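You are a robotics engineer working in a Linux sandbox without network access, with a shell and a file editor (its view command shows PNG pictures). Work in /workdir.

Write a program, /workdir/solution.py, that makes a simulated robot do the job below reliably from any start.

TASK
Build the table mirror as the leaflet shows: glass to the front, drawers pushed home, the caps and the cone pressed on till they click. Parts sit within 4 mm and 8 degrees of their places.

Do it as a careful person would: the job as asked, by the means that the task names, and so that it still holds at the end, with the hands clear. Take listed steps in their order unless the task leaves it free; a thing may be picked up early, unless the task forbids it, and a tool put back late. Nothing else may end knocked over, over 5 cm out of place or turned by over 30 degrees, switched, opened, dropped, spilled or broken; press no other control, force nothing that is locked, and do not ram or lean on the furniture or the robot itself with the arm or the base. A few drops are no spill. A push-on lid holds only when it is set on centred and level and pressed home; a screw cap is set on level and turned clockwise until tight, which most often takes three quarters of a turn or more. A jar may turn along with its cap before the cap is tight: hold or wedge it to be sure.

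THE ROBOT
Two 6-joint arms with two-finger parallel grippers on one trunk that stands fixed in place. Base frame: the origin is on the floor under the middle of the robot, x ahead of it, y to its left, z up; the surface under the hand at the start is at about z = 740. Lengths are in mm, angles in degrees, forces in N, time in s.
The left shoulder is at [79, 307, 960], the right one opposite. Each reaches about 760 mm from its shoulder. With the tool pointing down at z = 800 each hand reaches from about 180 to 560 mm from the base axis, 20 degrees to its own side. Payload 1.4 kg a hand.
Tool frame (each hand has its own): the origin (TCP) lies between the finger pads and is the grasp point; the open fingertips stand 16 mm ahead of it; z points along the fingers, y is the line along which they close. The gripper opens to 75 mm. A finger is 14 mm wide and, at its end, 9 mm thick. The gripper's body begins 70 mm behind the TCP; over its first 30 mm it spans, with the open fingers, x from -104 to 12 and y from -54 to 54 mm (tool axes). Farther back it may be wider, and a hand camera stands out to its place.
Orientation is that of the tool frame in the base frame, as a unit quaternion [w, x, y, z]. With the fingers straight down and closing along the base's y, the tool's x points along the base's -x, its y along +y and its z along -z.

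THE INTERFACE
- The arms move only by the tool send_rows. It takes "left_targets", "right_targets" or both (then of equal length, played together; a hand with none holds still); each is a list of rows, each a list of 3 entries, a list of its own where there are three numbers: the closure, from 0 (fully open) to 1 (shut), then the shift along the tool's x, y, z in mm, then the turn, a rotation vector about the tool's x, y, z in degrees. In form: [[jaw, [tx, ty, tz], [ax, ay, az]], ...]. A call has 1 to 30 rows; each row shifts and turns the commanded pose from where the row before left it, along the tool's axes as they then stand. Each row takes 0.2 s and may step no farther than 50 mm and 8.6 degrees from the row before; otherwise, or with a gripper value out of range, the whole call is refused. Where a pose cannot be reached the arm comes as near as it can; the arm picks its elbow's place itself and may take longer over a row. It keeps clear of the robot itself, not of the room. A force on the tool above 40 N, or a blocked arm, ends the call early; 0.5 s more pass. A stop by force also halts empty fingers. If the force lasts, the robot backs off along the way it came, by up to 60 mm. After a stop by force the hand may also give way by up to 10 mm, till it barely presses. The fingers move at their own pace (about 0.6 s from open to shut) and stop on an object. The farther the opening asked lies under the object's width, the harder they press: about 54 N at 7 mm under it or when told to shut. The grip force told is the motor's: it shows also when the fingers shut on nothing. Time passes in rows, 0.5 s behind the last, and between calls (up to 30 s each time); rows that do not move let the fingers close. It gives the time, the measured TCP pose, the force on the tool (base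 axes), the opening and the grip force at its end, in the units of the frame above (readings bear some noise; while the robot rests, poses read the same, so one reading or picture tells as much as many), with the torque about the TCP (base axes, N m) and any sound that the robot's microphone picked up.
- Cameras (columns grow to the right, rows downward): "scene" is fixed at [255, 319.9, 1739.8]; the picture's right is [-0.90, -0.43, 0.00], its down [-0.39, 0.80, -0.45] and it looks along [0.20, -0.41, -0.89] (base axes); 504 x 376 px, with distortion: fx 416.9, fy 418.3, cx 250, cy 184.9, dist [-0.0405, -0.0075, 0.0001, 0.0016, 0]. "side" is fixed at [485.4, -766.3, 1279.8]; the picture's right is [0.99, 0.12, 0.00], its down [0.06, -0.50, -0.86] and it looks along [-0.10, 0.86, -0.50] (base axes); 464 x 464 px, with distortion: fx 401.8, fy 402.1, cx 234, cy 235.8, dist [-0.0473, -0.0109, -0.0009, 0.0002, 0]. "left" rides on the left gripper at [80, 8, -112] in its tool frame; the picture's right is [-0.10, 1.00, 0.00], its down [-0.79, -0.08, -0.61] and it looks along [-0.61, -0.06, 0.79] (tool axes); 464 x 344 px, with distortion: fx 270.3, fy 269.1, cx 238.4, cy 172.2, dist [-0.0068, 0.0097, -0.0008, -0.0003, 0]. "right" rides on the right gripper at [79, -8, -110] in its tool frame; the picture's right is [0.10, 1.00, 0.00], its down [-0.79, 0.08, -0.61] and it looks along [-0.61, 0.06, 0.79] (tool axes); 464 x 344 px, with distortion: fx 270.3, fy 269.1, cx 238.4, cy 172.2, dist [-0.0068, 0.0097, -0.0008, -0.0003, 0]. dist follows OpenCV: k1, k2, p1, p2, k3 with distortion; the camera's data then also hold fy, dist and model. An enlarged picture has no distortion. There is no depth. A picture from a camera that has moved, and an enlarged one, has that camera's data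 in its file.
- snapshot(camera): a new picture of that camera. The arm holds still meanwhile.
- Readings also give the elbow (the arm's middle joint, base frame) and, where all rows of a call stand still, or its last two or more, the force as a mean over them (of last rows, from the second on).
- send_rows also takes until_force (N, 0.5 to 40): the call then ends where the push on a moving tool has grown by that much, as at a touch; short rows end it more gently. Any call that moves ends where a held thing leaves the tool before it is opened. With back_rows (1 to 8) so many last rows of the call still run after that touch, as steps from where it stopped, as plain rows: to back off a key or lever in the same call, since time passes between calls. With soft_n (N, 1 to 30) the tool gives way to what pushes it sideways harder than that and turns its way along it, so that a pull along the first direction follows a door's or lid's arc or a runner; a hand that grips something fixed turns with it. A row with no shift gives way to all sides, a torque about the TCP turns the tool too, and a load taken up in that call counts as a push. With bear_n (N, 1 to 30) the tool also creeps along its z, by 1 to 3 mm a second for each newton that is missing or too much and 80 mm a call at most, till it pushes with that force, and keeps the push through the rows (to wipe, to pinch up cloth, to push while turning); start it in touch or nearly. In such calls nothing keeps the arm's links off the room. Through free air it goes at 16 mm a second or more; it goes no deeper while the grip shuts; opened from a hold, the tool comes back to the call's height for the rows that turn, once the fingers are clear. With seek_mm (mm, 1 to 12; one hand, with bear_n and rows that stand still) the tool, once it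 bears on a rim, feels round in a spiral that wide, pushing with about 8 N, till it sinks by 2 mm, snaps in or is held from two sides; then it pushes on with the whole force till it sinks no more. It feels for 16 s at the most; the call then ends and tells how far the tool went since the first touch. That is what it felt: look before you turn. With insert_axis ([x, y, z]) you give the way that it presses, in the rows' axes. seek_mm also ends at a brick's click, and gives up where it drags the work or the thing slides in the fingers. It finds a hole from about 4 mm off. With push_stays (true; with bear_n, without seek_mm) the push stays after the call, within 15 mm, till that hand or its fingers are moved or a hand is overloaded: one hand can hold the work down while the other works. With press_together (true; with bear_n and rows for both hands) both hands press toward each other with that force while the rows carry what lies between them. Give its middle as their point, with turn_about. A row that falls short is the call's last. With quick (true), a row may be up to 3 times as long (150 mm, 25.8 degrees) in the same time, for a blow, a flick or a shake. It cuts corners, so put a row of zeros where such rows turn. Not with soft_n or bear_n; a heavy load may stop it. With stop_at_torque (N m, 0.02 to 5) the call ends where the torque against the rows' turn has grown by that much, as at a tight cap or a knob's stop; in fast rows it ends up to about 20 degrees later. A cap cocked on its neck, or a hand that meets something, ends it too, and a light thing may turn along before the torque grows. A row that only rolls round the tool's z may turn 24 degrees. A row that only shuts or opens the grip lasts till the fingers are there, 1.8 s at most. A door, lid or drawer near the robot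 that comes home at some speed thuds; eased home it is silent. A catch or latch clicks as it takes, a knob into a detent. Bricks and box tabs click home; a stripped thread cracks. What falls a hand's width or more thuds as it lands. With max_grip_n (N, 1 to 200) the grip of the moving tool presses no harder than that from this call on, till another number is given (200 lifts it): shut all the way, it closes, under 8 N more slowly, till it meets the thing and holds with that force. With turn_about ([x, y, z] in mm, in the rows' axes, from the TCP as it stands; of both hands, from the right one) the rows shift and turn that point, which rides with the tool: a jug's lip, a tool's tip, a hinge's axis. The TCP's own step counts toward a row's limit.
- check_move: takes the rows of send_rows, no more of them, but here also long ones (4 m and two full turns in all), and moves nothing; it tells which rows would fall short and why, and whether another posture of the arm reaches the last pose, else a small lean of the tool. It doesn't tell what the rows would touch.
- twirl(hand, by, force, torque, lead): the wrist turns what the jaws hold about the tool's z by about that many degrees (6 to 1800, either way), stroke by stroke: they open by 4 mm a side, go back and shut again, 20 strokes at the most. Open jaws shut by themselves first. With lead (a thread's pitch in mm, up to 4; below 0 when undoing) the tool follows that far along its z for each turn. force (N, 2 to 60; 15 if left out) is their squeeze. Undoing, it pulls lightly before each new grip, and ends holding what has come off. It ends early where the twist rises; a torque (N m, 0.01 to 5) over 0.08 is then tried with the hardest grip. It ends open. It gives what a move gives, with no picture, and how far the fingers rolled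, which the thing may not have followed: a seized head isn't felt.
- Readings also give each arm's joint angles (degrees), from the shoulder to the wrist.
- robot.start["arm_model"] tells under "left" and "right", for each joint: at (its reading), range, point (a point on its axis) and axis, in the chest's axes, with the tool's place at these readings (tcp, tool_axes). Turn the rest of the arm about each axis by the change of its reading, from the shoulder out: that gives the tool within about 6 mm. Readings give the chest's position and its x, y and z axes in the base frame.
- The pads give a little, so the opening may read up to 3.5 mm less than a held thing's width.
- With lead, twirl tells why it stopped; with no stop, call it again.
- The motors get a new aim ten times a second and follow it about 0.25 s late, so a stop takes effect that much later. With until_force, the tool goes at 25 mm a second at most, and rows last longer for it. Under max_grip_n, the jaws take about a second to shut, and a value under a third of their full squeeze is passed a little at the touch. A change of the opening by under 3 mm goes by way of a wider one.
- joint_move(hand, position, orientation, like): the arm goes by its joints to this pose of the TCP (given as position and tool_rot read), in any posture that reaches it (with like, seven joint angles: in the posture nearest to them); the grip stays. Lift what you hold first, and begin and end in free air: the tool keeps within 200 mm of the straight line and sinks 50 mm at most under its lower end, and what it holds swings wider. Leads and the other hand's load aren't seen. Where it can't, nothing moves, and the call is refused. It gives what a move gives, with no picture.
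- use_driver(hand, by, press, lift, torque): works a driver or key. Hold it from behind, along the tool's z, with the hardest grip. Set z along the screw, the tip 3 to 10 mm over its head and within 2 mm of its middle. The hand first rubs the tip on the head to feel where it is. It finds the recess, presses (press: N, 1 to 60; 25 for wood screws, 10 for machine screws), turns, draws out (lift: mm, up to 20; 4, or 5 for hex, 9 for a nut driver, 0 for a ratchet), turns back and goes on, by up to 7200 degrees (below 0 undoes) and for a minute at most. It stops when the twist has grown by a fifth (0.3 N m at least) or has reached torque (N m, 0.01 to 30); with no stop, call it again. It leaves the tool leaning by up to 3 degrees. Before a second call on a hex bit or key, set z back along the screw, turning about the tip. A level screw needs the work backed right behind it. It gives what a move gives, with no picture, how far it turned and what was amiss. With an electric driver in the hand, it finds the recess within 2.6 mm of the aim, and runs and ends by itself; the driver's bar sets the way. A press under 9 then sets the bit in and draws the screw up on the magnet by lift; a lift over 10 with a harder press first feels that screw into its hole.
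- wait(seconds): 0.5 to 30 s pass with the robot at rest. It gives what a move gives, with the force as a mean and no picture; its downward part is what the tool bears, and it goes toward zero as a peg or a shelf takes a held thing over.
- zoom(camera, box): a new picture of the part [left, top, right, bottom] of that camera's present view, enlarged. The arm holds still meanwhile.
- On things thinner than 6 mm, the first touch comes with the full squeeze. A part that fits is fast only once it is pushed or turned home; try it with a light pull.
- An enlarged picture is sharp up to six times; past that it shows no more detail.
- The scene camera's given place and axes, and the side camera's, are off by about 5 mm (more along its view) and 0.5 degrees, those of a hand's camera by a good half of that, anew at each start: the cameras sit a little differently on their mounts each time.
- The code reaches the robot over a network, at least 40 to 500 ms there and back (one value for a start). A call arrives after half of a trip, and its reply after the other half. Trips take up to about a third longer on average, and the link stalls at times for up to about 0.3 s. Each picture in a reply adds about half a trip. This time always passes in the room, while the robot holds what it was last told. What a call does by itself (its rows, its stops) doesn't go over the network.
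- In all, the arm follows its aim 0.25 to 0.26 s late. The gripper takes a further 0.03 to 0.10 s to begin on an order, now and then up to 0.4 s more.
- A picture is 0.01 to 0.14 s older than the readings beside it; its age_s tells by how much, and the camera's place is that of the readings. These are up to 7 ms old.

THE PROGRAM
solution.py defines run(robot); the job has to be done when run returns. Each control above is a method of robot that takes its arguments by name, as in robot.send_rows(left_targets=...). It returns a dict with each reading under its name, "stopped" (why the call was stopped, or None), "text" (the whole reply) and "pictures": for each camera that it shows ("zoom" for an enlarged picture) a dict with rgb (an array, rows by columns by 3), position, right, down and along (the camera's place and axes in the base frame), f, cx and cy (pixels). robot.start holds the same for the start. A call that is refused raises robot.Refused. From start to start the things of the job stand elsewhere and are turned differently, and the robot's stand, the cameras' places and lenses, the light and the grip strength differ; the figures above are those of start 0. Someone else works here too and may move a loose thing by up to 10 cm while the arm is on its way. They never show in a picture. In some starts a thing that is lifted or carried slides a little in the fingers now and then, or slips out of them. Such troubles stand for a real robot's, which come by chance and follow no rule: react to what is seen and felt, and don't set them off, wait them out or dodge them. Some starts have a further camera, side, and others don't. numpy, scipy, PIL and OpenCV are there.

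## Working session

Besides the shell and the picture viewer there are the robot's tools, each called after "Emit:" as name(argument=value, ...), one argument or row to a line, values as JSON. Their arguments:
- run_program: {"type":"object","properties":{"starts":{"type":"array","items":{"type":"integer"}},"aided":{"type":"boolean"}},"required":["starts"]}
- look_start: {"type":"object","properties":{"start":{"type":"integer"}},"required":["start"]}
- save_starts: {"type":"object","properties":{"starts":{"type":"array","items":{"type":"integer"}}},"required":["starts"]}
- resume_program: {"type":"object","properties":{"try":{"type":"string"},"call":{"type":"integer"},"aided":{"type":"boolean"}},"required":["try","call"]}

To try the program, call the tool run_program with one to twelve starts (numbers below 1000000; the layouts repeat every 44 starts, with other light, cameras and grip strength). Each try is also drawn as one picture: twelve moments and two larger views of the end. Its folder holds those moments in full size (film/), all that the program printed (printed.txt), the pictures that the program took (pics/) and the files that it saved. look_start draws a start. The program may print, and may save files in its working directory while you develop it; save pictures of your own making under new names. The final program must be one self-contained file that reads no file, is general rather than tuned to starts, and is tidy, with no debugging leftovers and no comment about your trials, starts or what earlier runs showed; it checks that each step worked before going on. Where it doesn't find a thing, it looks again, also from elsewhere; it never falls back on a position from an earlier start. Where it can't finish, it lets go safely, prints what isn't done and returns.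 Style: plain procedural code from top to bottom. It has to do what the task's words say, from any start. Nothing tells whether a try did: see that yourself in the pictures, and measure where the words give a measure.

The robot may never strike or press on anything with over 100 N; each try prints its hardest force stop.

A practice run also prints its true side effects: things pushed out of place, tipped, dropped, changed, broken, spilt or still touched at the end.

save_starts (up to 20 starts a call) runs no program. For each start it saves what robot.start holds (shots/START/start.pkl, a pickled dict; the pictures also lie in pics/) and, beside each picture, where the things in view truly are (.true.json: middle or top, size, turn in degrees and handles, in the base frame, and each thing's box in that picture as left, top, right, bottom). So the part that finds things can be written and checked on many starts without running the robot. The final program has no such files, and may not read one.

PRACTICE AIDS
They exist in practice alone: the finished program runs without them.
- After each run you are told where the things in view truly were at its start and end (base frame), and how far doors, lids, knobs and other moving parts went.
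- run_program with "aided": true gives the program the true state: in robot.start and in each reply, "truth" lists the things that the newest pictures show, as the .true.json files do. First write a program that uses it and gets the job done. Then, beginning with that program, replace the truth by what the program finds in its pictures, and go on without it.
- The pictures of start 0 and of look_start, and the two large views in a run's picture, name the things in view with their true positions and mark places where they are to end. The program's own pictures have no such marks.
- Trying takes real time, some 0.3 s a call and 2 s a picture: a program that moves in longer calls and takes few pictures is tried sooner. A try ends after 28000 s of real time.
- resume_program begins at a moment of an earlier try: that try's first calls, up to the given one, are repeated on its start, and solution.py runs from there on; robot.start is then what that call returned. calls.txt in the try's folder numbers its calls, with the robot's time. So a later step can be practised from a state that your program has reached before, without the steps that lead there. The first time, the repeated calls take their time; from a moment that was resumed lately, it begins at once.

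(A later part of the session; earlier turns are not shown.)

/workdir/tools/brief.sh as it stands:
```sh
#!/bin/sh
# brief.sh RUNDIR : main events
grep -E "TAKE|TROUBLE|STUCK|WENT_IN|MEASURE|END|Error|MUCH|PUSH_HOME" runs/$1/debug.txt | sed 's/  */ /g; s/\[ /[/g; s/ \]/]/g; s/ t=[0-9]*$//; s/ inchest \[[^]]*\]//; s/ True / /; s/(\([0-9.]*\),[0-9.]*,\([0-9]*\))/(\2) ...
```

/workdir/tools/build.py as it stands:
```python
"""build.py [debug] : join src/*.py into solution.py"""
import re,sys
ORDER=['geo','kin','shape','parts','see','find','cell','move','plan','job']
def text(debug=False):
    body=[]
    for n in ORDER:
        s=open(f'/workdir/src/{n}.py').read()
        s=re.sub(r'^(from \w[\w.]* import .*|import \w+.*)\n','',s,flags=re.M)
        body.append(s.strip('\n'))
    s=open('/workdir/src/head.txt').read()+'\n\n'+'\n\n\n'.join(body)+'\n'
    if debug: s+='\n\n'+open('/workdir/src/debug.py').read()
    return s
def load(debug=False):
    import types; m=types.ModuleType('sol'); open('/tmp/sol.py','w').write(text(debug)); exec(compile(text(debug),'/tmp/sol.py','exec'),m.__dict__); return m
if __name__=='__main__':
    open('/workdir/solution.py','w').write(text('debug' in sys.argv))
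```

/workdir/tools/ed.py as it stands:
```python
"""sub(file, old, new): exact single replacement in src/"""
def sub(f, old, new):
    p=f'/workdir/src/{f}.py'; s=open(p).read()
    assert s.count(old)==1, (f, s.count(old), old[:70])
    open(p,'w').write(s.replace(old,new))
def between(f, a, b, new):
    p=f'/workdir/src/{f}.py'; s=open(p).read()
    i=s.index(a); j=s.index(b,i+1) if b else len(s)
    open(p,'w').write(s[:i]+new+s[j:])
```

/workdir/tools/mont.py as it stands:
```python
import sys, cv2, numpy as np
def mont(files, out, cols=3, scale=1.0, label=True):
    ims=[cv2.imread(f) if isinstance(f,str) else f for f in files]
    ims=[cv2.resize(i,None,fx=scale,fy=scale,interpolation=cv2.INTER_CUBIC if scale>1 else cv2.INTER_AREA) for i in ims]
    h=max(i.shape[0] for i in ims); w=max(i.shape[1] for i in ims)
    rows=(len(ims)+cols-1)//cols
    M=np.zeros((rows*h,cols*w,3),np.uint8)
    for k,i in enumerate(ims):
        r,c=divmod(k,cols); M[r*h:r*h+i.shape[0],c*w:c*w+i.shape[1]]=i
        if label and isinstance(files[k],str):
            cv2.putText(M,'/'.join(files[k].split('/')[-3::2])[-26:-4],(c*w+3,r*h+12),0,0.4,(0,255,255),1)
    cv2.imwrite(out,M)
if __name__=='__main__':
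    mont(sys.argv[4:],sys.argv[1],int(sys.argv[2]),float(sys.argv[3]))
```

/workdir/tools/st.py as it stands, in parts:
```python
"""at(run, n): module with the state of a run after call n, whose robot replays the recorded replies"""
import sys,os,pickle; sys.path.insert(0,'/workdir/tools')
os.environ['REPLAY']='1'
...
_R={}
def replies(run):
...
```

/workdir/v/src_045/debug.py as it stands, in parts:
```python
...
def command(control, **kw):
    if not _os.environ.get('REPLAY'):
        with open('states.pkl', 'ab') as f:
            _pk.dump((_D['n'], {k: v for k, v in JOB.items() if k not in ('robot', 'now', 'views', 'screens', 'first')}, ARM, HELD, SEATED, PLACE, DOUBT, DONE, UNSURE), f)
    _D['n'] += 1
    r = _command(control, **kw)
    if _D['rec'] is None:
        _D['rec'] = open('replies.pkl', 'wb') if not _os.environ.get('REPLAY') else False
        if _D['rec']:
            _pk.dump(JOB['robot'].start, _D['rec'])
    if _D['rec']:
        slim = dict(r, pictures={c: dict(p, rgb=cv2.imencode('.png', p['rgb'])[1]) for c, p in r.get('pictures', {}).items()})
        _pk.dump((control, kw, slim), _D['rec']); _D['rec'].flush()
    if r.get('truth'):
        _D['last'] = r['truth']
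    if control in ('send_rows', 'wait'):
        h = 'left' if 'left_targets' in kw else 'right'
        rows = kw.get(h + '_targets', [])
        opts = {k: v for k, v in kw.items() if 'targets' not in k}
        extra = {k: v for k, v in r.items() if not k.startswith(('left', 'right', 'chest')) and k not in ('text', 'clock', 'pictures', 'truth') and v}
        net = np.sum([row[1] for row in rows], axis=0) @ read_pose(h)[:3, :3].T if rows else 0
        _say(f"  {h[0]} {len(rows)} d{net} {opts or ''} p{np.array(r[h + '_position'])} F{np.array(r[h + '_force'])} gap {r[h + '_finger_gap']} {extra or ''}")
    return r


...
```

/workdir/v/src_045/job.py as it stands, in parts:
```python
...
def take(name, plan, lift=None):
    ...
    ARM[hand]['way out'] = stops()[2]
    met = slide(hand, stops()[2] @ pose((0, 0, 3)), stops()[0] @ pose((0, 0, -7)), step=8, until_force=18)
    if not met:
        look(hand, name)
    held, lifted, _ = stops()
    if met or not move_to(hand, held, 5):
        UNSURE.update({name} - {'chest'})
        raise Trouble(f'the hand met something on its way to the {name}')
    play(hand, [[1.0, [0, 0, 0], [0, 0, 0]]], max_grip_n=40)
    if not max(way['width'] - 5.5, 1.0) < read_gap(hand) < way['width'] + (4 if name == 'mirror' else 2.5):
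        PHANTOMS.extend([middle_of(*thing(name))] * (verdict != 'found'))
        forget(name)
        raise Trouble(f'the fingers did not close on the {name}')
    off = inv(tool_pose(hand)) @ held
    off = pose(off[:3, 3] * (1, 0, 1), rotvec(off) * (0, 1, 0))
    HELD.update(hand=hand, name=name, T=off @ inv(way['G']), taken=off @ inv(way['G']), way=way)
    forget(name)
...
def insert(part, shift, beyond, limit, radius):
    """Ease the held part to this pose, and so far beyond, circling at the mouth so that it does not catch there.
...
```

Emit:
run_program(
  starts=[198,199,200,201,202,203,204,205],
)

```text
start 198: the program ran to its end; ended at 1194 s after 626 calls; force stops 0; side effects: none; picture: runs/045_start198/film.png
truly, at the start (base frame, mm): cream drawer chest middle [394.0, -105.0, 785.0], turned 171.0 degrees; green mini drawer middle [263.0, 148.0, 765.0], turned -90.0 degrees; pink mini drawer middle [410.0, 148.0, 765.0], turned -90.0 degrees; purple mini drawer middle [263.0, 58.0, 765.0], turned -90.0 degrees; gold mirror post middle [344.0, -272.0, 805.0], turned -90.0 degrees; gold mirror post middle [344.0, -352.0, 805.0], turned -90.0 degrees; round pink mirror middle [434.0, -312.0, 812.0], turned -90.0 degrees; blue earring dish middle [394.0, 33.0, 756.0], turned 135.0 degrees; white post cap middle [244.0, -247.0, 759.0], turned -90.0 degrees; white post cap middle [244.0, -307.0, 759.0], turned -90.0 degrees; yellow ring cone middle [244.0, -367.0, 773.0], turned -90.0 degrees; wooden parts stand middle [389.0, -312.0, 781.0], turned -90.0 degrees; green felt board middle [334.0, -107.0, 744.0], turned -90.0 degrees; folded lilac t-shirt middle [369.0, -634.0, 769.0], turned -89.0 degrees; folded lilac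 t-shirt middle [386.0, -629.0, 749.0], turned -91.0 degrees; table mirror leaflet middle [637.0, -64.0, 873.0], turned -97.0 degrees
truly, at the end (base frame, mm): cream drawer chest middle [396.0, -43.0, 785.0], turned -80.0 degrees; green mini drawer middle [379.0, 18.0, 777.0], turned -80.0 degrees; pink mini drawer middle [390.0, -45.0, 777.0], turned -80.0 degrees; purple mini drawer middle [401.0, -108.0, 777.0], turned -80.0 degrees; gold mirror post middle [434.0, -111.0, 853.0], turned -80.0 degrees; gold mirror post middle [409.0, 34.0, 854.0], turned 100.0 degrees; round pink mirror middle [422.0, -38.0, 885.0], turned -80.0 degrees; blue earring dish middle [370.0, -7.0, 808.0], turned -79.0 degrees; white post cap middle [434.0, -111.0, 910.0], turned 145.0 degrees; white post cap middle [409.0, 33.0, 910.0], turned -166.0 degrees; yellow ring cone middle [383.0, -96.0, 825.0], turned 8.0 degrees; wooden parts stand middle [389.0, -312.0, 781.0], turned -90.0 degrees; white washing basket middle [425.0, 340.0, 785.0], turned 180.0 degrees; lilac t-shirt middle [448.0, 348.0, 788.0]; green felt board middle [334.0, -107.0, 744.0], turned -90.0 degrees; folded lilac t-shirt middle [369.0, -634.0, 769.0], turned -89.0 degrees
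Trouble: the chest has left the fingers
Trouble: the chest has left the fingers
Trouble: the green drawer cannot be reached to push it home
Trouble: the cap 2 has left the fingers
The mirror is built.

start 199: the program ran to its end; ended at 874 s after 517 calls; force stops 0; side effects: none; picture: runs/045_start199/film.png
truly, at the start (base frame, mm): cream drawer chest middle [482.0, -46.0, 785.0], turned -115.0 degrees; green mini drawer middle [322.0, 138.0, 765.0], turned 14.0 degrees; pink mini drawer middle [464.0, 121.0, 765.0], turned -93.0 degrees; purple mini drawer middle [314.0, 38.0, 765.0], turned -93.0 degrees; gold mirror post middle [381.0, -296.0, 805.0], turned -93.0 degrees; gold mirror post middle [377.0, -376.0, 805.0], turned -93.0 degrees; round pink mirror middle [469.0, -340.0, 812.0], turned -93.0 degrees; blue earring dish middle [314.0, -177.0, 756.0], turned 53.0 degrees; white post cap middle [296.0, -258.0, 759.0], turned -39.0 degrees; white post cap middle [279.0, -326.0, 759.0], turned -93.0 degrees; yellow ring cone middle [277.0, -386.0, 773.0], turned -93.0 degrees; lilac t-shirt middle [498.0, 348.0, 788.0]; white washing basket middle [475.0, 340.0, 785.0], turned 180.0 degrees; folded lilac t-shirt middle [419.0, -634.0, 769.0], turned -89.0 degrees; folded lilac t-shirt middle [436.0, -629.0, 749.0], turned -91.0 degrees; wooden parts stand middle [424.0, -338.0, 781.0], turned -93.0 degrees
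truly, at the end (base frame, mm): cream drawer chest middle [464.0, -116.0, 785.0], turned -93.0 degrees; green mini drawer middle [460.0, -52.0, 777.0], turned -93.0 degrees; pink mini drawer middle [457.0, -115.0, 777.0], turned -94.0 degrees; purple mini drawer middle [454.0, -179.0, 777.0], turned -91.0 degrees; gold mirror post middle [487.0, -190.0, 853.0], turned -93.0 degrees; gold mirror post middle [493.0, -43.0, 853.0], turned 88.0 degrees; round pink mirror middle [490.0, -115.0, 885.0], turned -92.0 degrees; blue earring dish middle [447.0, -74.0, 808.0], turned 171.0 degrees; white post cap middle [487.0, -190.0, 910.0], turned -10.0 degrees; white post cap middle [493.0, -43.0, 910.0], turned -95.0 degrees; yellow ring cone middle [440.0, -165.0, 825.0], turned -169.0 degrees; wooden parts stand middle [424.0, -338.0, 781.0], turned -93.0 degrees; white washing basket middle [475.0, 340.0, 785.0], turned 180.0 degrees; lilac t-shirt middle [498.0, 348.0, 788.0]; green felt board middle [378.0, -130.0, 744.0], turned -93.0 degrees; folded lilac t-shirt middle [419.0, -634.0, 769.0], turned -89.0 degrees
The mirror is built.

start 200: the program ran to its end; ended at 990 s after 513 calls; force stops 0; side effects: none; picture: runs/045_start200/film.png
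truly, at the start (base frame, mm): cream drawer chest middle [445.0, -71.0, 785.0], turned -91.0 degrees; green mini drawer middle [334.0, 194.0, 765.0], turned 123.0 degrees; pink mini drawer middle [479.0, 174.0, 765.0], turned -91.0 degrees; purple mini drawer middle [331.0, 86.0, 765.0], turned -91.0 degrees; gold mirror post middle [407.0, -245.0, 805.0], turned -91.0 degrees; gold mirror post middle [406.0, -325.0, 805.0], turned -91.0 degrees; round pink mirror middle [496.0, -287.0, 812.0], turned -91.0 degrees; blue earring dish middle [488.0, 87.0, 756.0], turned -91.0 degrees; white post cap middle [308.0, -218.0, 759.0], turned -91.0 degrees; white post cap middle [307.0, -278.0, 759.0], turned -91.0 degrees; yellow ring cone middle [306.0, -338.0, 773.0], turned -91.0 degrees; green felt board middle [400.0, -80.0, 744.0], turned -91.0 degrees; folded lilac t-shirt middle [419.0, -584.0, 769.0], turned -89.0 degrees; folded lilac t-shirt middle [436.0, -579.0, 749.0], turned -91.0 degrees; wooden parts stand middle [451.0, -286.0, 781.0], turned -91.0 degrees
truly, at the end (base frame, mm): cream drawer chest middle [412.0, -48.0, 785.0], turned -141.0 degrees; green mini drawer middle [457.0, -2.0, 777.0], turned -141.0 degrees; pink mini drawer middle [408.0, -42.0, 777.0], turned -142.0 degrees; purple mini drawer middle [358.0, -83.0, 777.0], turned -141.0 degrees; gold mirror post middle [371.0, -115.0, 853.0], turned -141.0 degrees; gold mirror post middle [485.0, -21.0, 853.0], turned 39.0 degrees; round pink mirror middle [428.0, -68.0, 885.0], turned -140.0 degrees; blue earring dish middle [430.0, -8.0, 808.0], turned 98.0 degrees; white post cap middle [371.0, -115.0, 910.0], turned -97.0 degrees; white post cap middle [485.0, -21.0, 910.0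], turned -82.0 degrees; yellow ring cone middle [359.0, -62.0, 825.0], turned 143.0 degrees; wooden parts stand middle [452.0, -286.0, 781.0], turned -91.0 degrees; white washing basket middle [475.0, 390.0, 785.0], turned -180.0 degrees; lilac t-shirt middle [497.0, 398.0, 788.0]; folded lilac t-shirt middle [419.0, -584.0, 769.0], turned -89.0 degrees; folded lilac t-shirt middle [436.0, -579.0, 749.0], turned -91.0 degrees
Trouble: the chest is not seen where it was
The mirror is built.

start 201: the program ran to its end; ended at 831 s after 537 calls; force stops 0; side effects: none; picture: runs/045_start201/film.png
truly, at the start (base frame, mm): cream drawer chest middle [446.0, -65.0, 785.0], turned 72.0 degrees; green mini drawer middle [292.0, 183.0, 765.0], turned -90.0 degrees; pink mini drawer middle [439.0, 183.0, 765.0], turned -90.0 degrees; purple mini drawer middle [292.0, 93.0, 765.0], turned -90.0 degrees; gold mirror post middle [372.0, -237.0, 805.0], turned -90.0 degrees; gold mirror post middle [372.0, -317.0, 805.0], turned -90.0 degrees; round pink mirror middle [462.0, -277.0, 812.0], turned -90.0 degrees; blue earring dish middle [283.0, 9.0, 756.0], turned 89.0 degrees; white post cap middle [272.0, -212.0, 759.0], turned -90.0 degrees; white post cap middle [272.0, -272.0, 759.0], turned -90.0 degrees; yellow ring cone middle [259.0, -348.0, 773.0], turned 4.0 degrees; green felt board middle [363.0, -72.0, 744.0], turned -90.0 degrees; wooden parts stand middle [417.0, -277.0, 781.0], turned -90.0 degrees; folded lilac t-shirt middle [419.0, -584.0, 769.0], turned -89.0 degrees; folded lilac t-shirt middle [436.0, -579.0, 749.0], turned -91.0 degrees; table mirror leaflet middle [675.0, 19.0, 873.0], turned -87.0 degrees
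truly, at the end (base frame, mm): cream drawer chest middle [399.0, -65.0, 785.0], turned -150.0 degrees; green mini drawer middle [452.0, -27.0, 777.0], turned -151.0 degrees; pink mini drawer middle [396.0, -59.0, 777.0], turned -151.0 degrees; purple mini drawer middle [340.0, -91.0, 777.0], turned -149.0 degrees; gold mirror post middle [348.0, -124.0, 853.0], turned -151.0 degrees; gold mirror post middle [476.0, -51.0, 853.0], turned 30.0 degrees; round pink mirror middle [411.0, -88.0, 885.0], turned -150.0 degrees; blue earring dish middle [425.0, -28.0, 808.0], turned 133.0 degrees; white post cap middle [348.0, -124.0, 910.0], turned -105.0 degrees; white post cap middle [476.0, -51.0, 910.0], turned -135.0 degrees; yellow ring cone middle [345.0, -71.0, 825.0], turned -131.0 degrees; wooden parts stand middle [417.0, -277.0, 781.0], turned -90.0 degrees; white washing basket middle [475.0, 390.0, 785.0], turned -180.0 degrees; lilac t-shirt middle [497.0, 398.0, 788.0]; folded lilac t-shirt middle [419.0, -584.0, 769.0], turned -89.0 degrees; folded lilac t-shirt middle [436.0, -579.0, 749.0], turned -91.0 degrees
The mirror is built.

start 202: the program ran to its end; ended at 964 s after 534 calls; force stops 0; side effects: none; picture: runs/045_start202/film.png
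truly, at the start (base frame, mm): cream drawer chest middle [597.0, 89.0, 785.0], turned -99.0 degrees; green mini drawer middle [421.0, 326.0, 765.0], turned -91.0 degrees; pink mini drawer middle [581.0, 339.0, 765.0], turned 70.0 degrees; purple mini drawer middle [419.0, 236.0, 765.0], turned -91.0 degrees; gold mirror post middle [494.0, -96.0, 805.0], turned -91.0 degrees; gold mirror post middle [493.0, -176.0, 805.0], turned -91.0 degrees; round pink mirror middle [583.0, -138.0, 812.0], turned -91.0 degrees; blue earring dish middle [432.0, 135.0, 756.0], turned 64.0 degrees; white post cap middle [411.0, -59.0, 759.0], turned -63.0 degrees; white post cap middle [393.0, -129.0, 759.0], turned -91.0 degrees; yellow ring cone middle [392.0, -189.0, 773.0], turned -91.0 degrees; green felt board middle [488.0, 69.0, 744.0], turned -91.0 degrees; folded lilac t-shirt middle [519.0, -434.0, 769.0], turned -89.0 degrees; folded lilac t-shirt middle [536.0, -429.0, 749.0], turned -91.0 degrees; wooden parts stand middle [538.0, -137.0, 781.0], turned -91.0 degrees
truly, at the end (base frame, mm): cream drawer chest middle [452.0, 74.0, 785.0], turned -141.0 degrees; green mini drawer middle [498.0, 120.0, 777.0], turned -143.0 degrees; pink mini drawer middle [448.0, 80.0, 777.0], turned -140.0 degrees; purple mini drawer middle [399.0, 39.0, 777.0], turned -141.0 degrees; gold mirror post middle [527.0, 100.0, 853.0], turned 39.0 degrees; gold mirror post middle [411.0, 8.0, 853.0], turned -141.0 degrees; round pink mirror middle [469.0, 54.0, 885.0], turned -141.0 degrees; blue earring dish middle [472.0, 114.0, 808.0], turned 12.0 degrees; white post cap middle [411.0, 8.0, 910.0], turned -130.0 degrees; white post cap middle [526.0, 100.0, 910.0], turned -83.0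 degrees; yellow ring cone middle [400.0, 60.0, 825.0], turned -69.0 degrees; folded lilac t-shirt middle [519.0, -434.0, 769.0], turned -89.0 degrees; folded lilac t-shirt middle [536.0, -429.0, 749.0], turned -91.0 degrees
The mirror is built.

start 203: the program ran to its end; ended at 803 s after 462 calls; force stops 0; side effects: none; picture: runs/045_start203/film.png
truly, at the start (base frame, mm): cream drawer chest middle [507.0, 55.0, 785.0], turned 166.0 degrees; green mini drawer middle [440.0, 299.0, 765.0], turned -95.0 degrees; pink mini drawer middle [587.0, 287.0, 765.0], turned -95.0 degrees; purple mini drawer middle [433.0, 209.0, 765.0], turned -95.0 degrees; gold mirror post middle [488.0, -127.0, 805.0], turned -95.0 degrees; gold mirror post middle [481.0, -206.0, 805.0], turned -95.0 degrees; round pink mirror middle [574.0, -174.0, 812.0], turned -95.0 degrees; blue earring dish middle [361.0, 70.0, 756.0], turned 84.0 degrees; white post cap middle [390.0, -94.0, 759.0], turned -95.0 degrees; white post cap middle [385.0, -153.0, 759.0], turned -95.0 degrees; yellow ring cone middle [380.0, -213.0, 773.0], turned -95.0 degrees; wooden parts stand middle [529.0, -170.0, 781.0], turned -95.0 degrees; green felt board middle [491.0, 39.0, 744.0], turned -95.0 degrees; white washing basket middle [575.0, 490.0, 785.0], turned -180.0 degrees; lilac t-shirt middle [597.0, 498.0, 788.0]; folded lilac t-shirt middle [519.0, -484.0, 769.0], turned -89.0 degrees
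truly, at the end (base frame, mm): cream drawer chest middle [456.0, 23.0, 785.0], turned -125.0 degrees; green mini drawer middle [487.0, 80.0, 777.0], turned -124.0 degrees; pink mini drawer middle [450.0, 27.0, 777.0], turned -125.0 degrees; purple mini drawer middle [414.0, -26.0, 777.0], turned -125.0 degrees; gold mirror post middle [435.0, -53.0, 854.0], turned -125.0 degrees; gold mirror post middle [519.0, 69.0, 853.0], turned -125.0 degrees; round pink mirror middle [478.0, 10.0, 885.0], turned -124.0 degrees; blue earring dish middle [462.0, 67.0, 808.0], turned 64.0 degrees; white post cap middle [435.0, -52.0, 910.0], turned -114.0 degrees; white post cap middle [519.0, 69.0, 910.0], turned -75.0 degrees; yellow ring cone middle [409.0, -6.0, 825.0], turned 170.0 degrees; folded lilac t-shirt middle [519.0, -484.0, 769.0], turned -89.0 degrees
Trouble: the chest is not seen where it was
The mirror is built.

start 204: the program ran to its end; ended at 1058 s after 506 calls; force stops 0; side effects: none; picture: runs/045_start204/film.png
truly, at the start (base frame, mm): cream drawer chest middle [386.0, 14.0, 785.0], turned 130.0 degrees; green mini drawer middle [299.0, 269.0, 765.0], turned -91.0 degrees; pink mini drawer middle [446.0, 267.0, 765.0], turned -91.0 degrees; purple mini drawer middle [298.0, 179.0, 765.0], turned -91.0 degrees; gold mirror post middle [376.0, -152.0, 805.0], turned -91.0 degrees; gold mirror post middle [375.0, -232.0, 805.0], turned -91.0 degrees; round pink mirror middle [465.0, -193.0, 812.0], turned -91.0 degrees; blue earring dish middle [428.0, 186.0, 756.0], turned -90.0 degrees; white post cap middle [276.0, -126.0, 759.0], turned -91.0 degrees; white post cap middle [266.0, -183.0, 759.0], turned 116.0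 degrees; yellow ring cone middle [275.0, -246.0, 773.0], turned -91.0 degrees; green felt board middle [368.0, 13.0, 744.0], turned -91.0 degrees; wooden parts stand middle [420.0, -193.0, 781.0], turned -91.0 degrees; folded lilac t-shirt middle [419.0, -484.0, 769.0], turned -89.0 degrees; folded lilac t-shirt middle [436.0, -479.0, 749.0], turned -91.0 degrees
truly, at the end (base frame, mm): cream drawer chest middle [395.0, 15.0, 785.0], turned -150.0 degrees; green mini drawer middle [446.0, 53.0, 777.0], turned -151.0 degrees; pink mini drawer middle [391.0, 21.0, 777.0], turned -151.0 degrees; purple mini drawer middle [335.0, -11.0, 777.0], turned -150.0 degrees; gold mirror post middle [344.0, -44.0, 853.0], turned 31.0 degrees; gold mirror post middle [472.0, 30.0, 853.0], turned -150.0 degrees; round pink mirror middle [408.0, -7.0, 885.0], turned -150.0 degrees; blue earring dish middle [420.0, 53.0, 808.0], turned -49.0 degrees; white post cap middle [344.0, -44.0, 910.0], turned -165.0 degrees; white post cap middle [472.0, 30.0, 910.0], turned -138.0 degrees; yellow ring cone middle [340.0, 9.0, 825.0], turned -75.0 degrees; folded lilac t-shirt middle [419.0, -484.0, 769.0], turned -89.0 degrees; folded lilac t-shirt middle [436.0, -479.0, 749.0], turned -91.0 degrees; wooden parts stand middle [420.0, -193.0, 781.0], turned -91.0 degrees; white washing basket middle [475.0, 490.0, 785.0], turned 180.0 degrees; lilac t-shirt middle [498.0, 498.0, 788.0]
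The mirror is built.

start 205: the program ran to its end; ended at 957 s after 533 calls; force stops 0; side effects: none; picture: runs/045_start205/film.png
truly, at the start (base frame, mm): cream drawer chest middle [477.0, -13.0, 781.0], turned -2.0 degrees; green mini drawer middle [313.0, 265.0, 765.0], turned -90.0 degrees; pink mini drawer middle [467.0, 241.0, 765.0], turned 75.0 degrees; purple mini drawer middle [313.0, 175.0, 765.0], turned -90.0 degrees; gold mirror post middle [395.0, -155.0, 805.0], turned -90.0 degrees; gold mirror post middle [395.0, -235.0, 805.0], turned -90.0 degrees; round pink mirror middle [485.0, -195.0, 812.0], turned -90.0 degrees; blue earring dish middle [551.0, 145.0, 752.0], turned 102.0 degrees; white post cap middle [295.0, -130.0, 759.0], turned -90.0 degrees; white post cap middle [295.0, -190.0, 759.0], turned -90.0 degrees; yellow ring cone middle [295.0, -250.0, 773.0], turned -90.0 degrees; wooden parts stand middle [440.0, -195.0, 781.0], turned -90.0 degrees; green felt board middle [385.0, 10.0, 744.0], turned -90.0 degrees; folded lilac t-shirt middle [419.0, -484.0, 769.0], turned -89.0 degrees; folded lilac t-shirt middle [436.0, -479.0, 749.0], turned -91.0 degrees
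truly, at the end (base frame, mm): cream drawer chest middle [468.0, 27.0, 785.0], turned -90.0 degrees; green mini drawer middle [462.0, 91.0, 777.0], turned -90.0 degrees; pink mini drawer middle [461.0, 27.0, 777.0], turned -91.0 degrees; purple mini drawer middle [461.0, -37.0, 777.0], turned -91.0 degrees; gold mirror post middle [495.0, 101.0, 853.0], turned -90.0 degrees; gold mirror post middle [494.0, -47.0, 853.0], turned -90.0 degrees; round pink mirror middle [494.0, 28.0, 885.0], turned -90.0 degrees; blue earring dish middle [449.0, 67.0, 808.0], turned 102.0 degrees; white post cap middle [494.0, -47.0, 910.0], turned -60.0 degrees; white post cap middle [495.0, 101.0, 910.0], turned -59.0 degrees; yellow ring cone middle [446.0, -23.0, 825.0], turned -165.0 degrees; folded lilac t-shirt middle [419.0, -484.0, 769.0], turned -89.0 degrees; folded lilac t-shirt middle [436.0, -479.0, 749.0], turned -91.0 degrees; white washing basket middle [475.0, 490.0, 785.0], turned 180.0 degrees; wooden parts stand middle [440.0, -195.0, 781.0], turned -90.0 degrees; lilac t-shirt middle [498.0, 498.0, 788.0]
The mirror is built.
```

```bash
cd /workdir; grep -n -B16 -A3 "chest has left" runs/045_start198/debug.txt | cut -c1-200; sh tools/brief.sh 045_start198 | cut -c1-170 | head -40
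```

```text
65-[53]    dish moved [ 0.2  1.   0.7 -0.3  0.2 -0. ] inchest [ -34.2 -184.7    1.8] r[ 0.   0.3 98.5]
66-[53] TAKE chest right pitch 0 w 22.4 cost 31.8 t=134
67-[54]   l 30 d[-244.9  -54.1  214.7]  p[208.7 316.1 998.6] F[1.6 0.2 1. ] gap 54.2 
68-[55]   l 6 d[-63.1  37.1   2. ]  p[157.  367.7 997.8] F[-0.3 -1.1 -1.2] gap 54.2 
69-[56]   r 24 d[ -37.   320.  -132.4]  p[ 461.8 -129.8  868.5] F[-2.4 -0.9  0.7] gap 42.0 
70-[58] LOOK r chest found fix [ 2.1 -1.7  1.1] m 821/978 0.75(0.86,0.81,338)
71-[58]    chest moved [ 0.9 -1.5 -0.2 -0.1 -0.6 -0.1] est [ 392.5 -113.9  785.1] y171.2 t0.6
72-[59]   r 6 d[ -1.   -0.5 -39.3] {'until_force': 18} p[ 460.2 -130.2  831. ] F[0.2 0.8 1.3] gap 42.0 
73-[60] LOOK r chest found fix [0.3 0.3 0.1] m 342/413
74-[60]    chest moved [ 0.1 -0.   0.   0.   0.  -0.1] est [ 392.5 -113.9  785.1] y171.1 t0.5
75-[61]   r 2 d[ 0.7 -0.4 -9. ]  p[ 461.5 -130.8  822.6] F[ 2.5  0.1 -0.9] gap 42.0 
76-[62]   r 1 d[0. 0. 0.] {'max_grip_n': 40} p[ 461.  -131.2  820.6] F[-0.1  0.9 -0.6] gap 22.1 
77-[63]   r 4 d[-0.7  0.3 21.5]  p[ 465.2 -129.3  839.9] F[ 1.2  0.3 -4.4] gap 22.1 
78-[63] PUT_DOWN t=159
79-[63] APPROACH t=159
80-[64]   r 14 d[-31.3 119.   54. ]  p[446.4 -66.3 869.5] F[ 1.8  1.2 -0.4] gap 0.0 {'stopped': 'stopped in row 9 (right hand): the held thing left the tool; the commanded pose is now the measured one
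81:[64] TROUBLE the chest has left the fingers
82-[64] RECOVER t=162
83-[65]   r 0 d0 {'seconds': 1.0} p[445.8 -66.9 868.9] F[ 0.6 -0.6 -0.2] gap 0.0 
84-[66]   r 10 d[-1.3 -1.4 90.1]  p[444.2 -66.8 960.3] F[-1.8 -1.  -1.1] gap 41.9 
--
88-[72] STOCK missing [] chest est [ 390.4 -105.3  784.7] y-174.4 t0.5
89-[72] NEXT_STEP t=176
90-[72] SET_CHEST t=176
91-[72] TAKE chest right pitch 12 w 22.4 cost 32.7 t=183
92-[73]   r 17 d[204.2 344.8 -95.9]  p[ 457.2 -101.8  873.5] F[-3.3 -1.9 -0.9] gap 41.9 
93-[75] LOOK r chest found fix [0.3 0.2 0.1] m 654/780 0.82(0.84,0.96,237)
94-[75]    chest moved [ 0.6 -0.7  0.2 -0.4 -0.  -0.2] est [ 391.1 -106.   785. ] y-174.6 t0.5
95-[76]   r 6 d[  9.3  -2.3 -41.7] {'until_force': 18} p[ 466.1 -105.   831.3] F[ 0.1 -0.4  0.9] gap 41.9 
96-[77] LOOK r chest found fix [-0.4  1.5 -0.1] m 326/385
97-[77]    chest moved [-0.3 -0.4  0.   0.  -0.  -0.2] est [ 390.8 -106.4  785. ] y-174.7 t0.6
98-[78]   r 2 d[ 2.4 -1.1 -6.2]  p[ 468.7 -106.7  824.7] F[0.2 0.7 1.4] gap 41.9 
99-[79]   r 1 d[0. 0. 0.] {'max_grip_n': 40} p[ 468.5 -105.6  824.5] F[-2.4 -0.5  0. ] gap 22.2 
100-[80]   r 3 d[-0.4 -0.5 20.7]  p[ 470.9 -106.9  840.3] F[-0.1  0.  -4.5] gap 22.2 
101-[80] PUT_DOWN t=202
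102-[80] APPROACH t=202
103-[81]   r 17 d[-59.   80.5  52.6]  p[446.1 -34.6 882.3] F[2.3 2.2 0.2] gap 0.1 {'stopped': 'stopped in row 14 (right hand): the held thing left the tool; the commanded pose is now the measured one'
104:[81] TROUBLE the chest has left the fingers
105-[81] RECOVER t=205
106-[82]   r 0 d0 {'seconds': 1.0} p[445.9 -34.8 881.8] F[ 0.2  0.7 -0.1] gap 0.1 
107-[83]   r 10 d[-1.3 -1.  90. ]  p[444.3 -35.3 973. ] F[-2.8 -1.6 -2.1] gap 42.2 
[33] TAKE dish left pitch 12 w 44.2 cost 0.6
[53] TAKE chest right pitch 0 w 22.4 cost 31.8
[64] TROUBLE the chest has left the fingers
[72] TAKE chest right pitch 12 w 22.4 cost 32.7
[81] TROUBLE the chest has left the fingers
[89] TAKE chest right pitch 24 w 22.4 cost 32.6
[92] chest moved MUCH [-0.4 0. 2.6 2.8 -0.1 -0.1]
[109] TAKE pink left pitch 6 w 58 cost 10.2
[145] WENT_IN pink []
[150] MEASURE pink 0.75(576) off [0.7 -51.6 0.2] r[7. -0.1 0.8]
[150] PUSH_HOME pink
[162] chest moved MUCH [2.2 2.3 0. 0. 0. -1.4]
[162] MEASURE pink 0.74(69) off [0.5 1. -0.] r[0. -0. 0.4]
[162] TAKE purple right pitch 0 w 58 cost 11.3
[184] TAKE purple right pitch 12 w 58 cost 8.5
[210] WENT_IN purple []
[215] MEASURE purple 0.78(524) off [0.8 -46.3 1.] r[0.8 0. 0.]
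[215] PUSH_HOME purple
[227] MEASURE purple 0.74(72) off [0.7 1.4 0.] r[-0. -0. 0.6]
[227] TAKE green left pitch -12 w 58 cost 8.5
[246] TAKE green right pitch 12 w 58 cost 8.4
[278] WENT_IN green []
[283] MEASURE green 0.80(534) off [0.5 -50.4 0.1] r[7.1 -0. 0.7]
[283] PUSH_HOME green
[283] TROUBLE the green cannot be reached to push it home
[295] TAKE dish left pitch 12 w 44.2 cost 0.6
[298] dish moved MUCH [-2. -2.2 0.2 0.6 -0.2 0.] r[0.2 0.3 -18.7]
[315] TAKE chest left pitch 12 w 22.4 cost 1.2
[334] PUSH_HOME green
[346] MEASURE green 0.74(53) off [0.2 0.6 -0.] r[0. 0. 0.2]
[346] TAKE cone right pitch 12 w 23.8 cost 3.0
[359] held cone slid MUCH [1.5 -0.8 7.4 -8.2 -11.9 -0.1] r[15.3 -3.6 90.8]
[372] WENT_IN cone ['snap']
[377] MEASURE cone 0.68(167) off [-0.1 -0.5 0.4] r[0.3 -0.3 90.]
[377] TAKE dish left pitch 12 w 44.2 cost 0.0
[401] WENT_IN dish []
[406] MEASURE dish 0.67(390) off [0.1 -0.5 0.3] r[-0. -0.2 90.]
[406] TAKE post 1 right pitch 24 w 13.8 cost 0.0
[434] WENT_IN post 1 []
[439] MEASURE post 1 0.86(299) off [0.3 -0.1 -0.9] r[0.9 -0.2 -179.6]
```

```bash
cd /workdir; cat src/move.py
```

```text
from cell import *


# ---------------------------------------------------------------- keeping clear

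def block(xs, ys, zs):
    return make_shape([(box(xs, ys, zs), '')], step=200, skin_step=500)


# the table, the board, and the space beside the board in which other things may stand (in the board's frame)
GROUND = [block((-900, 900), (-200, 900), (-90, -8)), block((-300, 300), (-150, 150), (-20, 0))]
LEFT_OF = [block((-400, 0), (-140, 330), (-8, 85)), block((-400, -50), (-140, 330), (-8, 142))]
RIGHT_OF = block((0, 400), (-200, 330), (-8, 45))
BEHIND = make_shape([(np.vstack([box((-260, 280), (0, 300), (-8,)), box((-260, 280), (70, 300), (260,))]), '')],
                    step=200, skin_step=500)


BARE = (-325, 195)     # how far to the left of the board's middle, and behind it, the table is sure to be bare


def note_elbow_room():
    """The table is likely to be bare as far out as a part lies on it, and a little farther."""
    pts = np.vstack([apply(inv(PLACE['board']) @ PLACE[name], shape_of(name)['corners']) for name in PLACE if name != 'board'])
    left, back = JOB.get('elbow room', BARE)
    JOB['elbow room'] = min(left, pts[:, 0].min() - 34), max(back, pts[:, 1].max() + 25)


def hand_at(hand, T, gap):
    return gripper_at(T, gap, 'hulls') + [(SHAPES['bracket'], T), (SHAPES['camera'], T @ ARM[hand]['mount'])]


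def wall_room(probes, left, back, far):
    walls = [(LEFT_OF[0], (left, 0, 0)), (LEFT_OF[1], (left, 0, 0)), (RIGHT_OF, (335, 0, 0)), (BEHIND, (0, back, 0))]
    return min(distance_to(shape, PLACE['board'] @ pose(at), probes, far) for shape, at in walls) + 4


def room_round(pieces, but=(), far=25.0):
    """Least distance, up to far, of the (shape, pose) pieces from the things and from what is beside the board."""
    probes = np.vstack([apply(T, shape['probes']) for shape, T in pieces])
    room = wall_room(probes, *BARE, far)
    if room < 6:
        room = min(6 + room / 12, wall_room(probes, *JOB['elbow room'], far))
    return min([room] + [distance_between(piece, thing(name), far) for piece in pieces for name in PLACE
                         if name != 'board' and name not in but])


def over_ground(pieces):
    probes = np.vstack([apply(T, shape['probes']) for shape, T in pieces])
    return min(distance_to(shape, PLACE['board'], probes) for shape in GROUND)


def arm_room(hand, T, but=()):
    """Least distance of the wrist and the forearm from the things."""
    frames = links(hand, inverse(hand, T))
    elbow, wrist, last = (frames[i][:3, 3] for i in (2, 3, 4))
    pts = np.array([last, wrist, 0.7 * wrist + 0.3 * elbow])
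    return min(distance_to(*thing(name), pts, 80) for name in PLACE if name not in but) - 42


def trunk_room(hand, T):
    """Least distance of the hand from the robot's trunk, as the hand truly lies and as the robot reads it."""
    return min(distance_to(*TRUNK, apply(at, shape['probes'])) - spare - (13 if k < 3 else 0)
               for tool, spare in ((T, 3), (forward(hand, joints_for(hand, T)), 0))
               for k, (shape, at) in enumerate(hand_at(hand, tool, 75) + load_of(hand, tool)))


def arms_apart(hand, T):
    """Least distance of the arm with its tool at T from the other arm, beyond what the robot by itself keeps between them."""
    chains, ends = [], [(-80, 0, -85), (40, 0, -115), (0, 0, -30)]
    for side, tool in ((hand, T), (OTHER[hand], tool_pose(OTHER[hand]))):
        elbow, wrist, last = (frame[:3, 3] for frame in links(side, inverse(side, tool))[2:5])
        chains.append(np.vstack([elbow, (elbow + wrist) / 2, wrist, last, apply(tool, ends)]))
    room = np.linalg.norm(chains[0][:, None] - chains[1], axis=2).min() - 175
    return max(room, 6 + room / 25)


def clearance(hand, T):
    pieces = hand_at(hand, T, ARM[hand]['gap']) + load_of(hand, T)
    return min(room_round(pieces), over_ground(pieces), arm_room(hand, T), trunk_room(hand, T), arms_apart(hand, T))


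# ---------------------------------------------------------------- moving

def aim_of(hand):
    """The joint readings that the arm would have if it touched nothing."""
    return read_joints(hand) if ARM[hand].get('aim') is None else ARM[hand]['aim']


def jaw_of(hand):
    return 1 - ARM[hand]['gap'] / 75 if HELD.get('hand') != hand else 1.0


def still_held():
    return read_gap(HELD['hand']) > max(HELD['way']['width'] - 5.5, 1.0)


def rows_through(hand, joints):
    rows, last = [], forward(hand, aim_of(hand))
    for q in joints:
        T = forward(hand, q)
        rows.append([float(jaw_of(hand)), (inv(last) @ T)[:3, 3].tolist(), rotvec(inv(last) @ T).tolist()])
        last = T
    return rows


def play(hand, rows, **options):
    """Send the rows; tells whether they were stopped at a touch that was asked for."""
    ARM[hand]['aim'] = None
    for first in range(0, len(rows), 30):
        reply = command('send_rows', **{hand + '_targets': rows[first:first + 30]}, **options)
        stopped = reply['stopped']
        if 'would meet' in reply['text']:
            raise Trouble(f'the {hand} hand came too near the trunk or the other arm')
        if HELD.get('hand') == hand and not still_held():
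            JOB['drops'][HELD['name']] = middle_of(shape_of(HELD['name']), held_pose())
            raise Trouble(f"the {HELD['name']} has left the fingers")
        if stopped and 'until_force' not in options:
            raise Trouble(f'the {hand} arm was stopped: {stopped}')
        if stopped:
            return True
    return False


def line(A, B, step):
    distance, angle = gap_between(A, B)
    n = int(max(distance / step, angle / min(5, step / 4))) + 1
    return np.array([blend(A, B, (i + 1) / n) for i in range(n)])


def slide(hand, *stops, step=12.0, **options):
    """Go straight from each true pose to the next."""
    stops = [pose_at(hand, aim_of(hand)), *stops]
    poses = np.vstack([line(A, B, step) for A, B in zip(stops, stops[1:])])
    return play(hand, rows_through(hand, joints_for(hand, poses)), **options)


def push(hand, *stops, step=3.0):
    """Aim at the poses though something may be in the way; gives how far the soft arm stays behind the last."""
    slide(hand, *stops, step=step)
    ARM[hand]['aim'] = joints_for(hand, stops[-1])
    return stops[-1][:3, 3] - tool_pose(hand)[:3, 3]


def move_to(hand, T, step=12.0, within=1.3):
    """Go straight to T and take up what the soft joints leave over; tells whether nothing held the hand off."""
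    for tries in range(3):
        distance, angle = gap_between(tool_pose(hand), T)
        if tries and distance > 5:
            return False
        if distance < within and angle < within / 1.5:
            break
        slide(hand, T, step=step)
    return True


def set_gap(hand, gap):
    ARM[hand]['gap'], aim = float(np.clip(gap, 0, 75)), ARM[hand].get('aim')
    play(hand, [[jaw_of(hand), [0, 0, 0], [0, 0, 0]]])
    ARM[hand]['aim'] = aim


def toward_shoulder(hand, T):
    return unit((BASE_X - T[0, 3], SIDE[hand] * BASE_Y - T[1, 3], 0))


def raised(hand, T, height):
    """T lifted by the height; where the joints ask for it, drawn toward the shoulder or lifted less."""
    inward = toward_shoulder(hand, T)
    options = sorted(box(np.linspace(0, height, 8), range(0, 200, 10), (0,)), key=lambda o: 3 * o[0] + o[1])
    poses = np.array([shifted(T, (height - less) * UP + d * inward) for less, d, _ in options])
    return poses[np.minimum(margin_of(joints_for(hand, poses)), 3).argmax()]


def leg(hand, qa, qb, step=24.0):
    """Joint angles from one posture to another: along a straight line where the joints allow it."""
    joints = np.vstack([qa, joints_for(hand, line(pose_at(hand, qa), pose_at(hand, qb), step))])
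    if np.abs(np.diff(joints, axis=0)).max() < 12 and margin_of(joints).min() > min(margin_of(joints[[0, -1]]).min(), 4) - 1:
        return joints[1:]
    turn = np.abs(qb - qa)
    return np.linspace(qa, qb, int(max(turn[:3].sum() * 8 / step, turn.sum() / 7)) + 2)[1:]


def bends(hand, start, goal):
    """Postures by way of which to go from one pose to another: none, then ever higher ones, then with the arm folded."""
    yield []
    for height in max(start[2, 3], goal[2, 3]) + np.array([0, 25, 50, 85, 125, 170]):
        up, down = ([raised(hand, T, lift) for lift in sorted({min(height - T[2, 3], 75), height - T[2, 3]})] for T in (start, goal))
        yield [joints_for(hand, T) for T in up + down[::-1]]
    yield [np.r_[joints_for(hand, T)[0], PARKED[1:5], joints_for(hand, T)[5]] for T in (start, goal)]


def route(hand, goal):
    """The lowest way to the goal that keeps clear, as joint angles, with its least clearance."""
    start, best = tool_pose(hand), (-999.0, None)
    enough = min(16, clearance(hand, start) - 2, clearance(hand, goal) - 2)
    for between in bends(hand, start, goal):
        postures = [read_joints(hand), *between, joints_for(hand, goal)]
        joints = np.vstack([leg(hand, a, b) for a, b in zip(postures, postures[1:])])
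        room = 99.0
        for q in joints:
            room = min(room, clearance(hand, pose_at(hand, q)))
            if room < best[0]:
                break
        best = max(best, (room, joints), key=lambda b: b[0])
        if best[0] >= enough:
            break
    return best[1], best[0] - min(enough, 5)


def travel(hand, goal):
    joints, room = route(hand, goal)
    if room < 0:
        raise Trouble(f'the {hand} hand has no free way')
    ARM[hand]['way out'] = None
    play(hand, rows_through(hand, joints))
    if HELD.get('hand') != hand and abs(read_gap(hand) - ARM[hand]['gap']) > 4:
        set_gap(hand, ARM[hand]['gap'])


def park(hand):
    if np.abs(read_joints(hand) - PARKED).max() < 4:
        return
    if 'board' in PLACE:
        travel(hand, pose_at(hand, PARKED))
    else:
        play(hand, rows_through(hand, np.linspace(read_joints(hand), PARKED, 24)[1:]))


def park_both():
    """Park the hands, first the one that has the freer way."""
    for hand in sorted(SIDE, key=lambda hand: -route(hand, pose_at(hand, PARKED))[1]) if 'board' in PLACE else SIDE:
        park(hand)


def viewpoint(hand, spot, distances, headings, pitches=(0, 12, 24)):
    """A free pose from which the hand's camera sees the spot a little above the fingers, or None."""
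    for heading, distance, pitch in box(headings, distances, pitches):
        T = tool_down((0, 0, 0), heading, pitch)
        T = shifted(T, spot - apply(T @ ARM[hand]['mount'], distance * unit((0, -0.2, 1))))
        if margin_of(joints_for(hand, T)) > 8 and clearance(hand, T) > 20:
            return T
    return None


def stand_off(hand, T):
    """A free pose above T, and near it."""
    ahead = unit(T[:3, :3] @ (-1, 0, 1) * (1, 1, 0))
    for up, on in sorted(box((45, 80, 120), (0, -40, 40), (0,))[:, :2], key=np.linalg.norm):
        at = raised(hand, shifted(T, on * ahead), up)
        if margin_of(joints_for(hand, at)) > 2 and clearance(hand, at) > 12:
            return at
    return T


def watch(T):
    """Bring the free hand, if it has a way, to where it best sees the load of the tool at T from another side."""
    holder, hand = HELD['hand'], OTHER[HELD['hand']]
    load = load_of(holder, T)
    middle, others = middle_of(*load[0]), [part + (1.2,) for part in gripper_at(T, read_gap(holder))] + screens()

    def worth(at):
        rays = (unit(middle - apply(tool, ARM[side]['mount'][:3, 3])) for side, tool in ((holder, T), (hand, at)))
        return outline(sight_of(hand, at), load, others)[2].sum() * np.linalg.norm(np.cross(*rays))

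    ARM[hand]['gap'], spot = 75, (middle + middle_of(*thing('chest'))) / 2
    headings = (50, 35, 65, 20, 80)[:max(5 - JOB['troubles'], 0)]
    poses = [viewpoint(hand, spot, (420, 480, 360), [-SIDE[hand] * heading], (32, 22, 42)) for heading in headings]
    for at in sorted((at for at in poses if at is not None), key=worth, reverse=True):
        if route(hand, at)[1] >= 0:
            return travel(hand, at)
```

```bash
cd /workdir; for k in chest green pink purple cone dish post mirror cap; do t=$(cat runs/0{33,35,36,37,40,41,43,44,45}_*/debug.txt | grep -c "TAKE $k"); s=$(cat runs/0{33,35,36,37,40,41,43,44,45}_*/debug.txt | grep "TROUBLE the $k" | grep -c "left the fingers"); echo $k takes $t slips $s; done; grep -l "chest has left" runs/*/debug.txt; grep -h "left the fingers" runs/0{33,35,36,37,40,41,43,44,45}_*/printed.txt /dev/null -H | sed 's/printed.txt:Trouble: the//; s/has left the fingers//' | tr '\n' ' '; python3 - <<'E'
import sys; sys.path.insert(0,'/workdir/tools')
from st import *
R=replies('045_start198')
for n in (62,63,64,79,80,81,96,97,98,99):
    r=R[n][2]
    if 'right_gripper_force' in r: print(n,R[n][0],r['right_gripper_force'],r['right_finger_gap'],r['right_force'],r['right_moment'],r.get('heard'))
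print(R[64][2]['text'][:900])
E
```

```text
chest takes 94 slips 4
green takes 108 slips 3
pink takes 97 slips 4
purple takes 104 slips 2
cone takes 72 slips 2
dish takes 138 slips 2
post takes 149 slips 2
mirror takes 77 slips 0
cap takes 145 slips 2
runs/026_start14/debug.txt
runs/031_start61/debug.txt
runs/040_start106/debug.txt
runs/041_start177/debug.txt
runs/045_start198/debug.txt
runs/035_start28/ post 1  runs/035_start29/ pink drawer  runs/035_start29/ cone  runs/036_start102/ pink drawer  runs/037_start93/ dish  runs/037_start95/ post 1  runs/040_start106/ chest  runs/040_start107/ dish  runs/040_start110/ green drawer  runs/041_start177/ chest  runs/041_start178/ green drawer  runs/041_start183/ cone  runs/044_start190/ pink drawer  runs/044_start193/ cap 2  runs/044_start195/ pink drawer  runs/044_start195/ purple drawer  runs/044_start196/ purple drawer  runs/044_start197/ green drawer  runs/045_start198/ chest  runs/045_start198/ chest  runs/045_start198/ cap 2  62 send_rows 32.3 22.1 [-0.1, 0.9, -0.6] [-0.08, 0.03, -0.06] None
63 send_rows 31.7 22.1 [1.2, 0.3, -4.4] [-0.08, -0.27, -0.02] None
64 send_rows 9.9 0.0 [1.8, 1.2, -0.4] [-0.02, 0.0, -0.01] None
79 send_rows 32.5 22.2 [-2.4, -0.5, 0.0] [0.15, -0.16, 0.02] None
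80 send_rows 32.3 22.2 [-0.1, 0.0, -4.5] [-0.01, -0.28, 0.01] None
81 send_rows 31.6 0.1 [2.3, 2.2, 0.2] [-0.05, -0.02, 0.01] None
96 send_rows 0.0 42.2 [-0.7, -0.4, -0.8] [0.02, -0.01, 0.04] None
97 send_rows 32.3 22.3 [0.5, 0.0, 1.0] [-0.01, -0.06, -0.01] None
98 send_rows 32.2 22.3 [0.3, 0.3, -3.5] [0.19, -0.29, 0.01] None
99 send_rows 32.4 22.3 [-0.6, -0.9, -3.7] [0.3, 0.01, 0.0] None
clock: 126.6
left_position: [157.2, 367.8, 997.5]
left_tool_rot: [-0.002, -0.298, 0.955, -0.004]
left_force: [-0.5, 0.0, 0.3]
left_moment: [-0.01, 0.0, 0.04]
left_finger_gap: 54.2
left_gripper_force: 0.0
left_joint angles: [-35.1, -23.6, 0.0, 119.2, 84.8, 89.7, -0.4]
left_elbow: [-10.5, 251.3, 1200.8]
right_position: [446.4, -66.3, 869.5]
right_tool_rot: [-0.042, 0.835, -0.549, 0.013]
right_force: [1.8, 1.2, -0.4]
right_moment: [-0.02, 0.0, -0.01]
right_finger_gap: 0.0
right_gripper_force: 9.9
right_joint angles: [36.5, 40.5, 0.0, 74.9, 59.6, 89.7, -76.8]
right_elbow: [215.6, -187.4, 1160.2]
right joints allow a turn about the tool's z of: [200.0, -40.0]
chest position: [0.1, 0.1, 960.1]
chest axes: [[1.0, 0.0, 0.0], [0.0, 1.0, 0.0], [0.0, 0.0, 1.0]]
stopped in row 9 (right hand): the held thing left the tool; the commanded pose is now the measured one
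```

```bash
cd /workdir; python3 - <<'E'
import sys,glob; sys.path.insert(0,'/workdir/tools')
from st import *
import st
for run in sorted(glob.glob('runs/04[45]_*'))+['runs/040_start106','runs/041_start177']:
    run=run[5:]
    R=replies(run); out=[]
    for c,k,r in R[1:]:
        if k and 'max_grip_n' in k:
            h='left' if 'left_targets' in k else 'right'
            out.append(f"{h[0]}{r[h+'_gripper_force']:.0f}")
    print(run,' '.join(out)); st._R.clear()
E
```

```text
044_start190 r41 r39 l39 l40 l40 l40 r39 l37 l36 r40 r40 r39 r39 r38
044_start191 l34 l34 l35 l34 r35 l34 l36 r36 l36 r37 r37 l36
044_start192 l33 r33 l37 r36 l38 r33 l36 r37 r33 l33 l35 r35 r36 r33 l33
044_start193 r38 l40 l39 l40 l39 r38 r38 r39 r38 r38 r38 r39 r39
044_start194 r34 l34 l34 l34 r33 r34 r35 r36 r36 r36 r36
044_start195 r34 l38 l35 r34 l38 l34 l38 r34 r34 l33 l35 r36 r36 r35 l34
044_start196 l34 r36 l34 r34 l34 l34 l34 r35 r35 r38 r37 r37 r35 r35
044_start197 l38 l41 l40 l40 l40 l40 l39 l39 r37 l40 l40 r40 r40 r41 l37 l38
045_start198 l32 r32 r32 r32 l32 r33 r32 l32 r36 l32 l33 r32 l32 r34 r34 r35 r33 r33 r32
045_start199 l39 r35 r40 l35 r35 r34 r36 r39 r35 r36 r36 r34 r38
045_start200 l35 r36 l36 l35 l35 l34 l34 r35 l36 r38 r38 r38 r35 r35
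045_start201 l35 r36 r52 l36 l36 l36 l37 r35 l35 r39 r37 r34 r36 r35
045_start202 l35 l37 l35 l35 l38 l36 r35 l35 l38 r39 r37 r36 l35
045_start203 l38 l41 l40 l40 l39 r38 l39 r36 r39 r40 r37 l38
045_start204 l36 l36 l36 l36 l36 l36 l36 r36 l36 r32 l33 r34 r35 l36
045_start205 l35 l36 l36 r35 l36 r35 l36 r36 r35 l35 l33 r38 r34 r36 l35
040_start106 r34 r34 r35 l34 l34 r35 l34 r35 r35 r37 r34 r38
041_start177 l32 l33 l33 l32 l33 l33 l34 l33 l33
```

```bash
cd /workdir; python3 - <<'E'
import sys; sys.path.insert(0,'tools')
from ed import *
sub('job',"max_grip_n=40)","max_grip_n=60 if name == 'chest' else 40)")
E
python3 tools/build.py debug; cp -r src v/src_046; df -h /workdir | tail -1
```

```text
/dev/vda        252G   19G   63G  23% /
```

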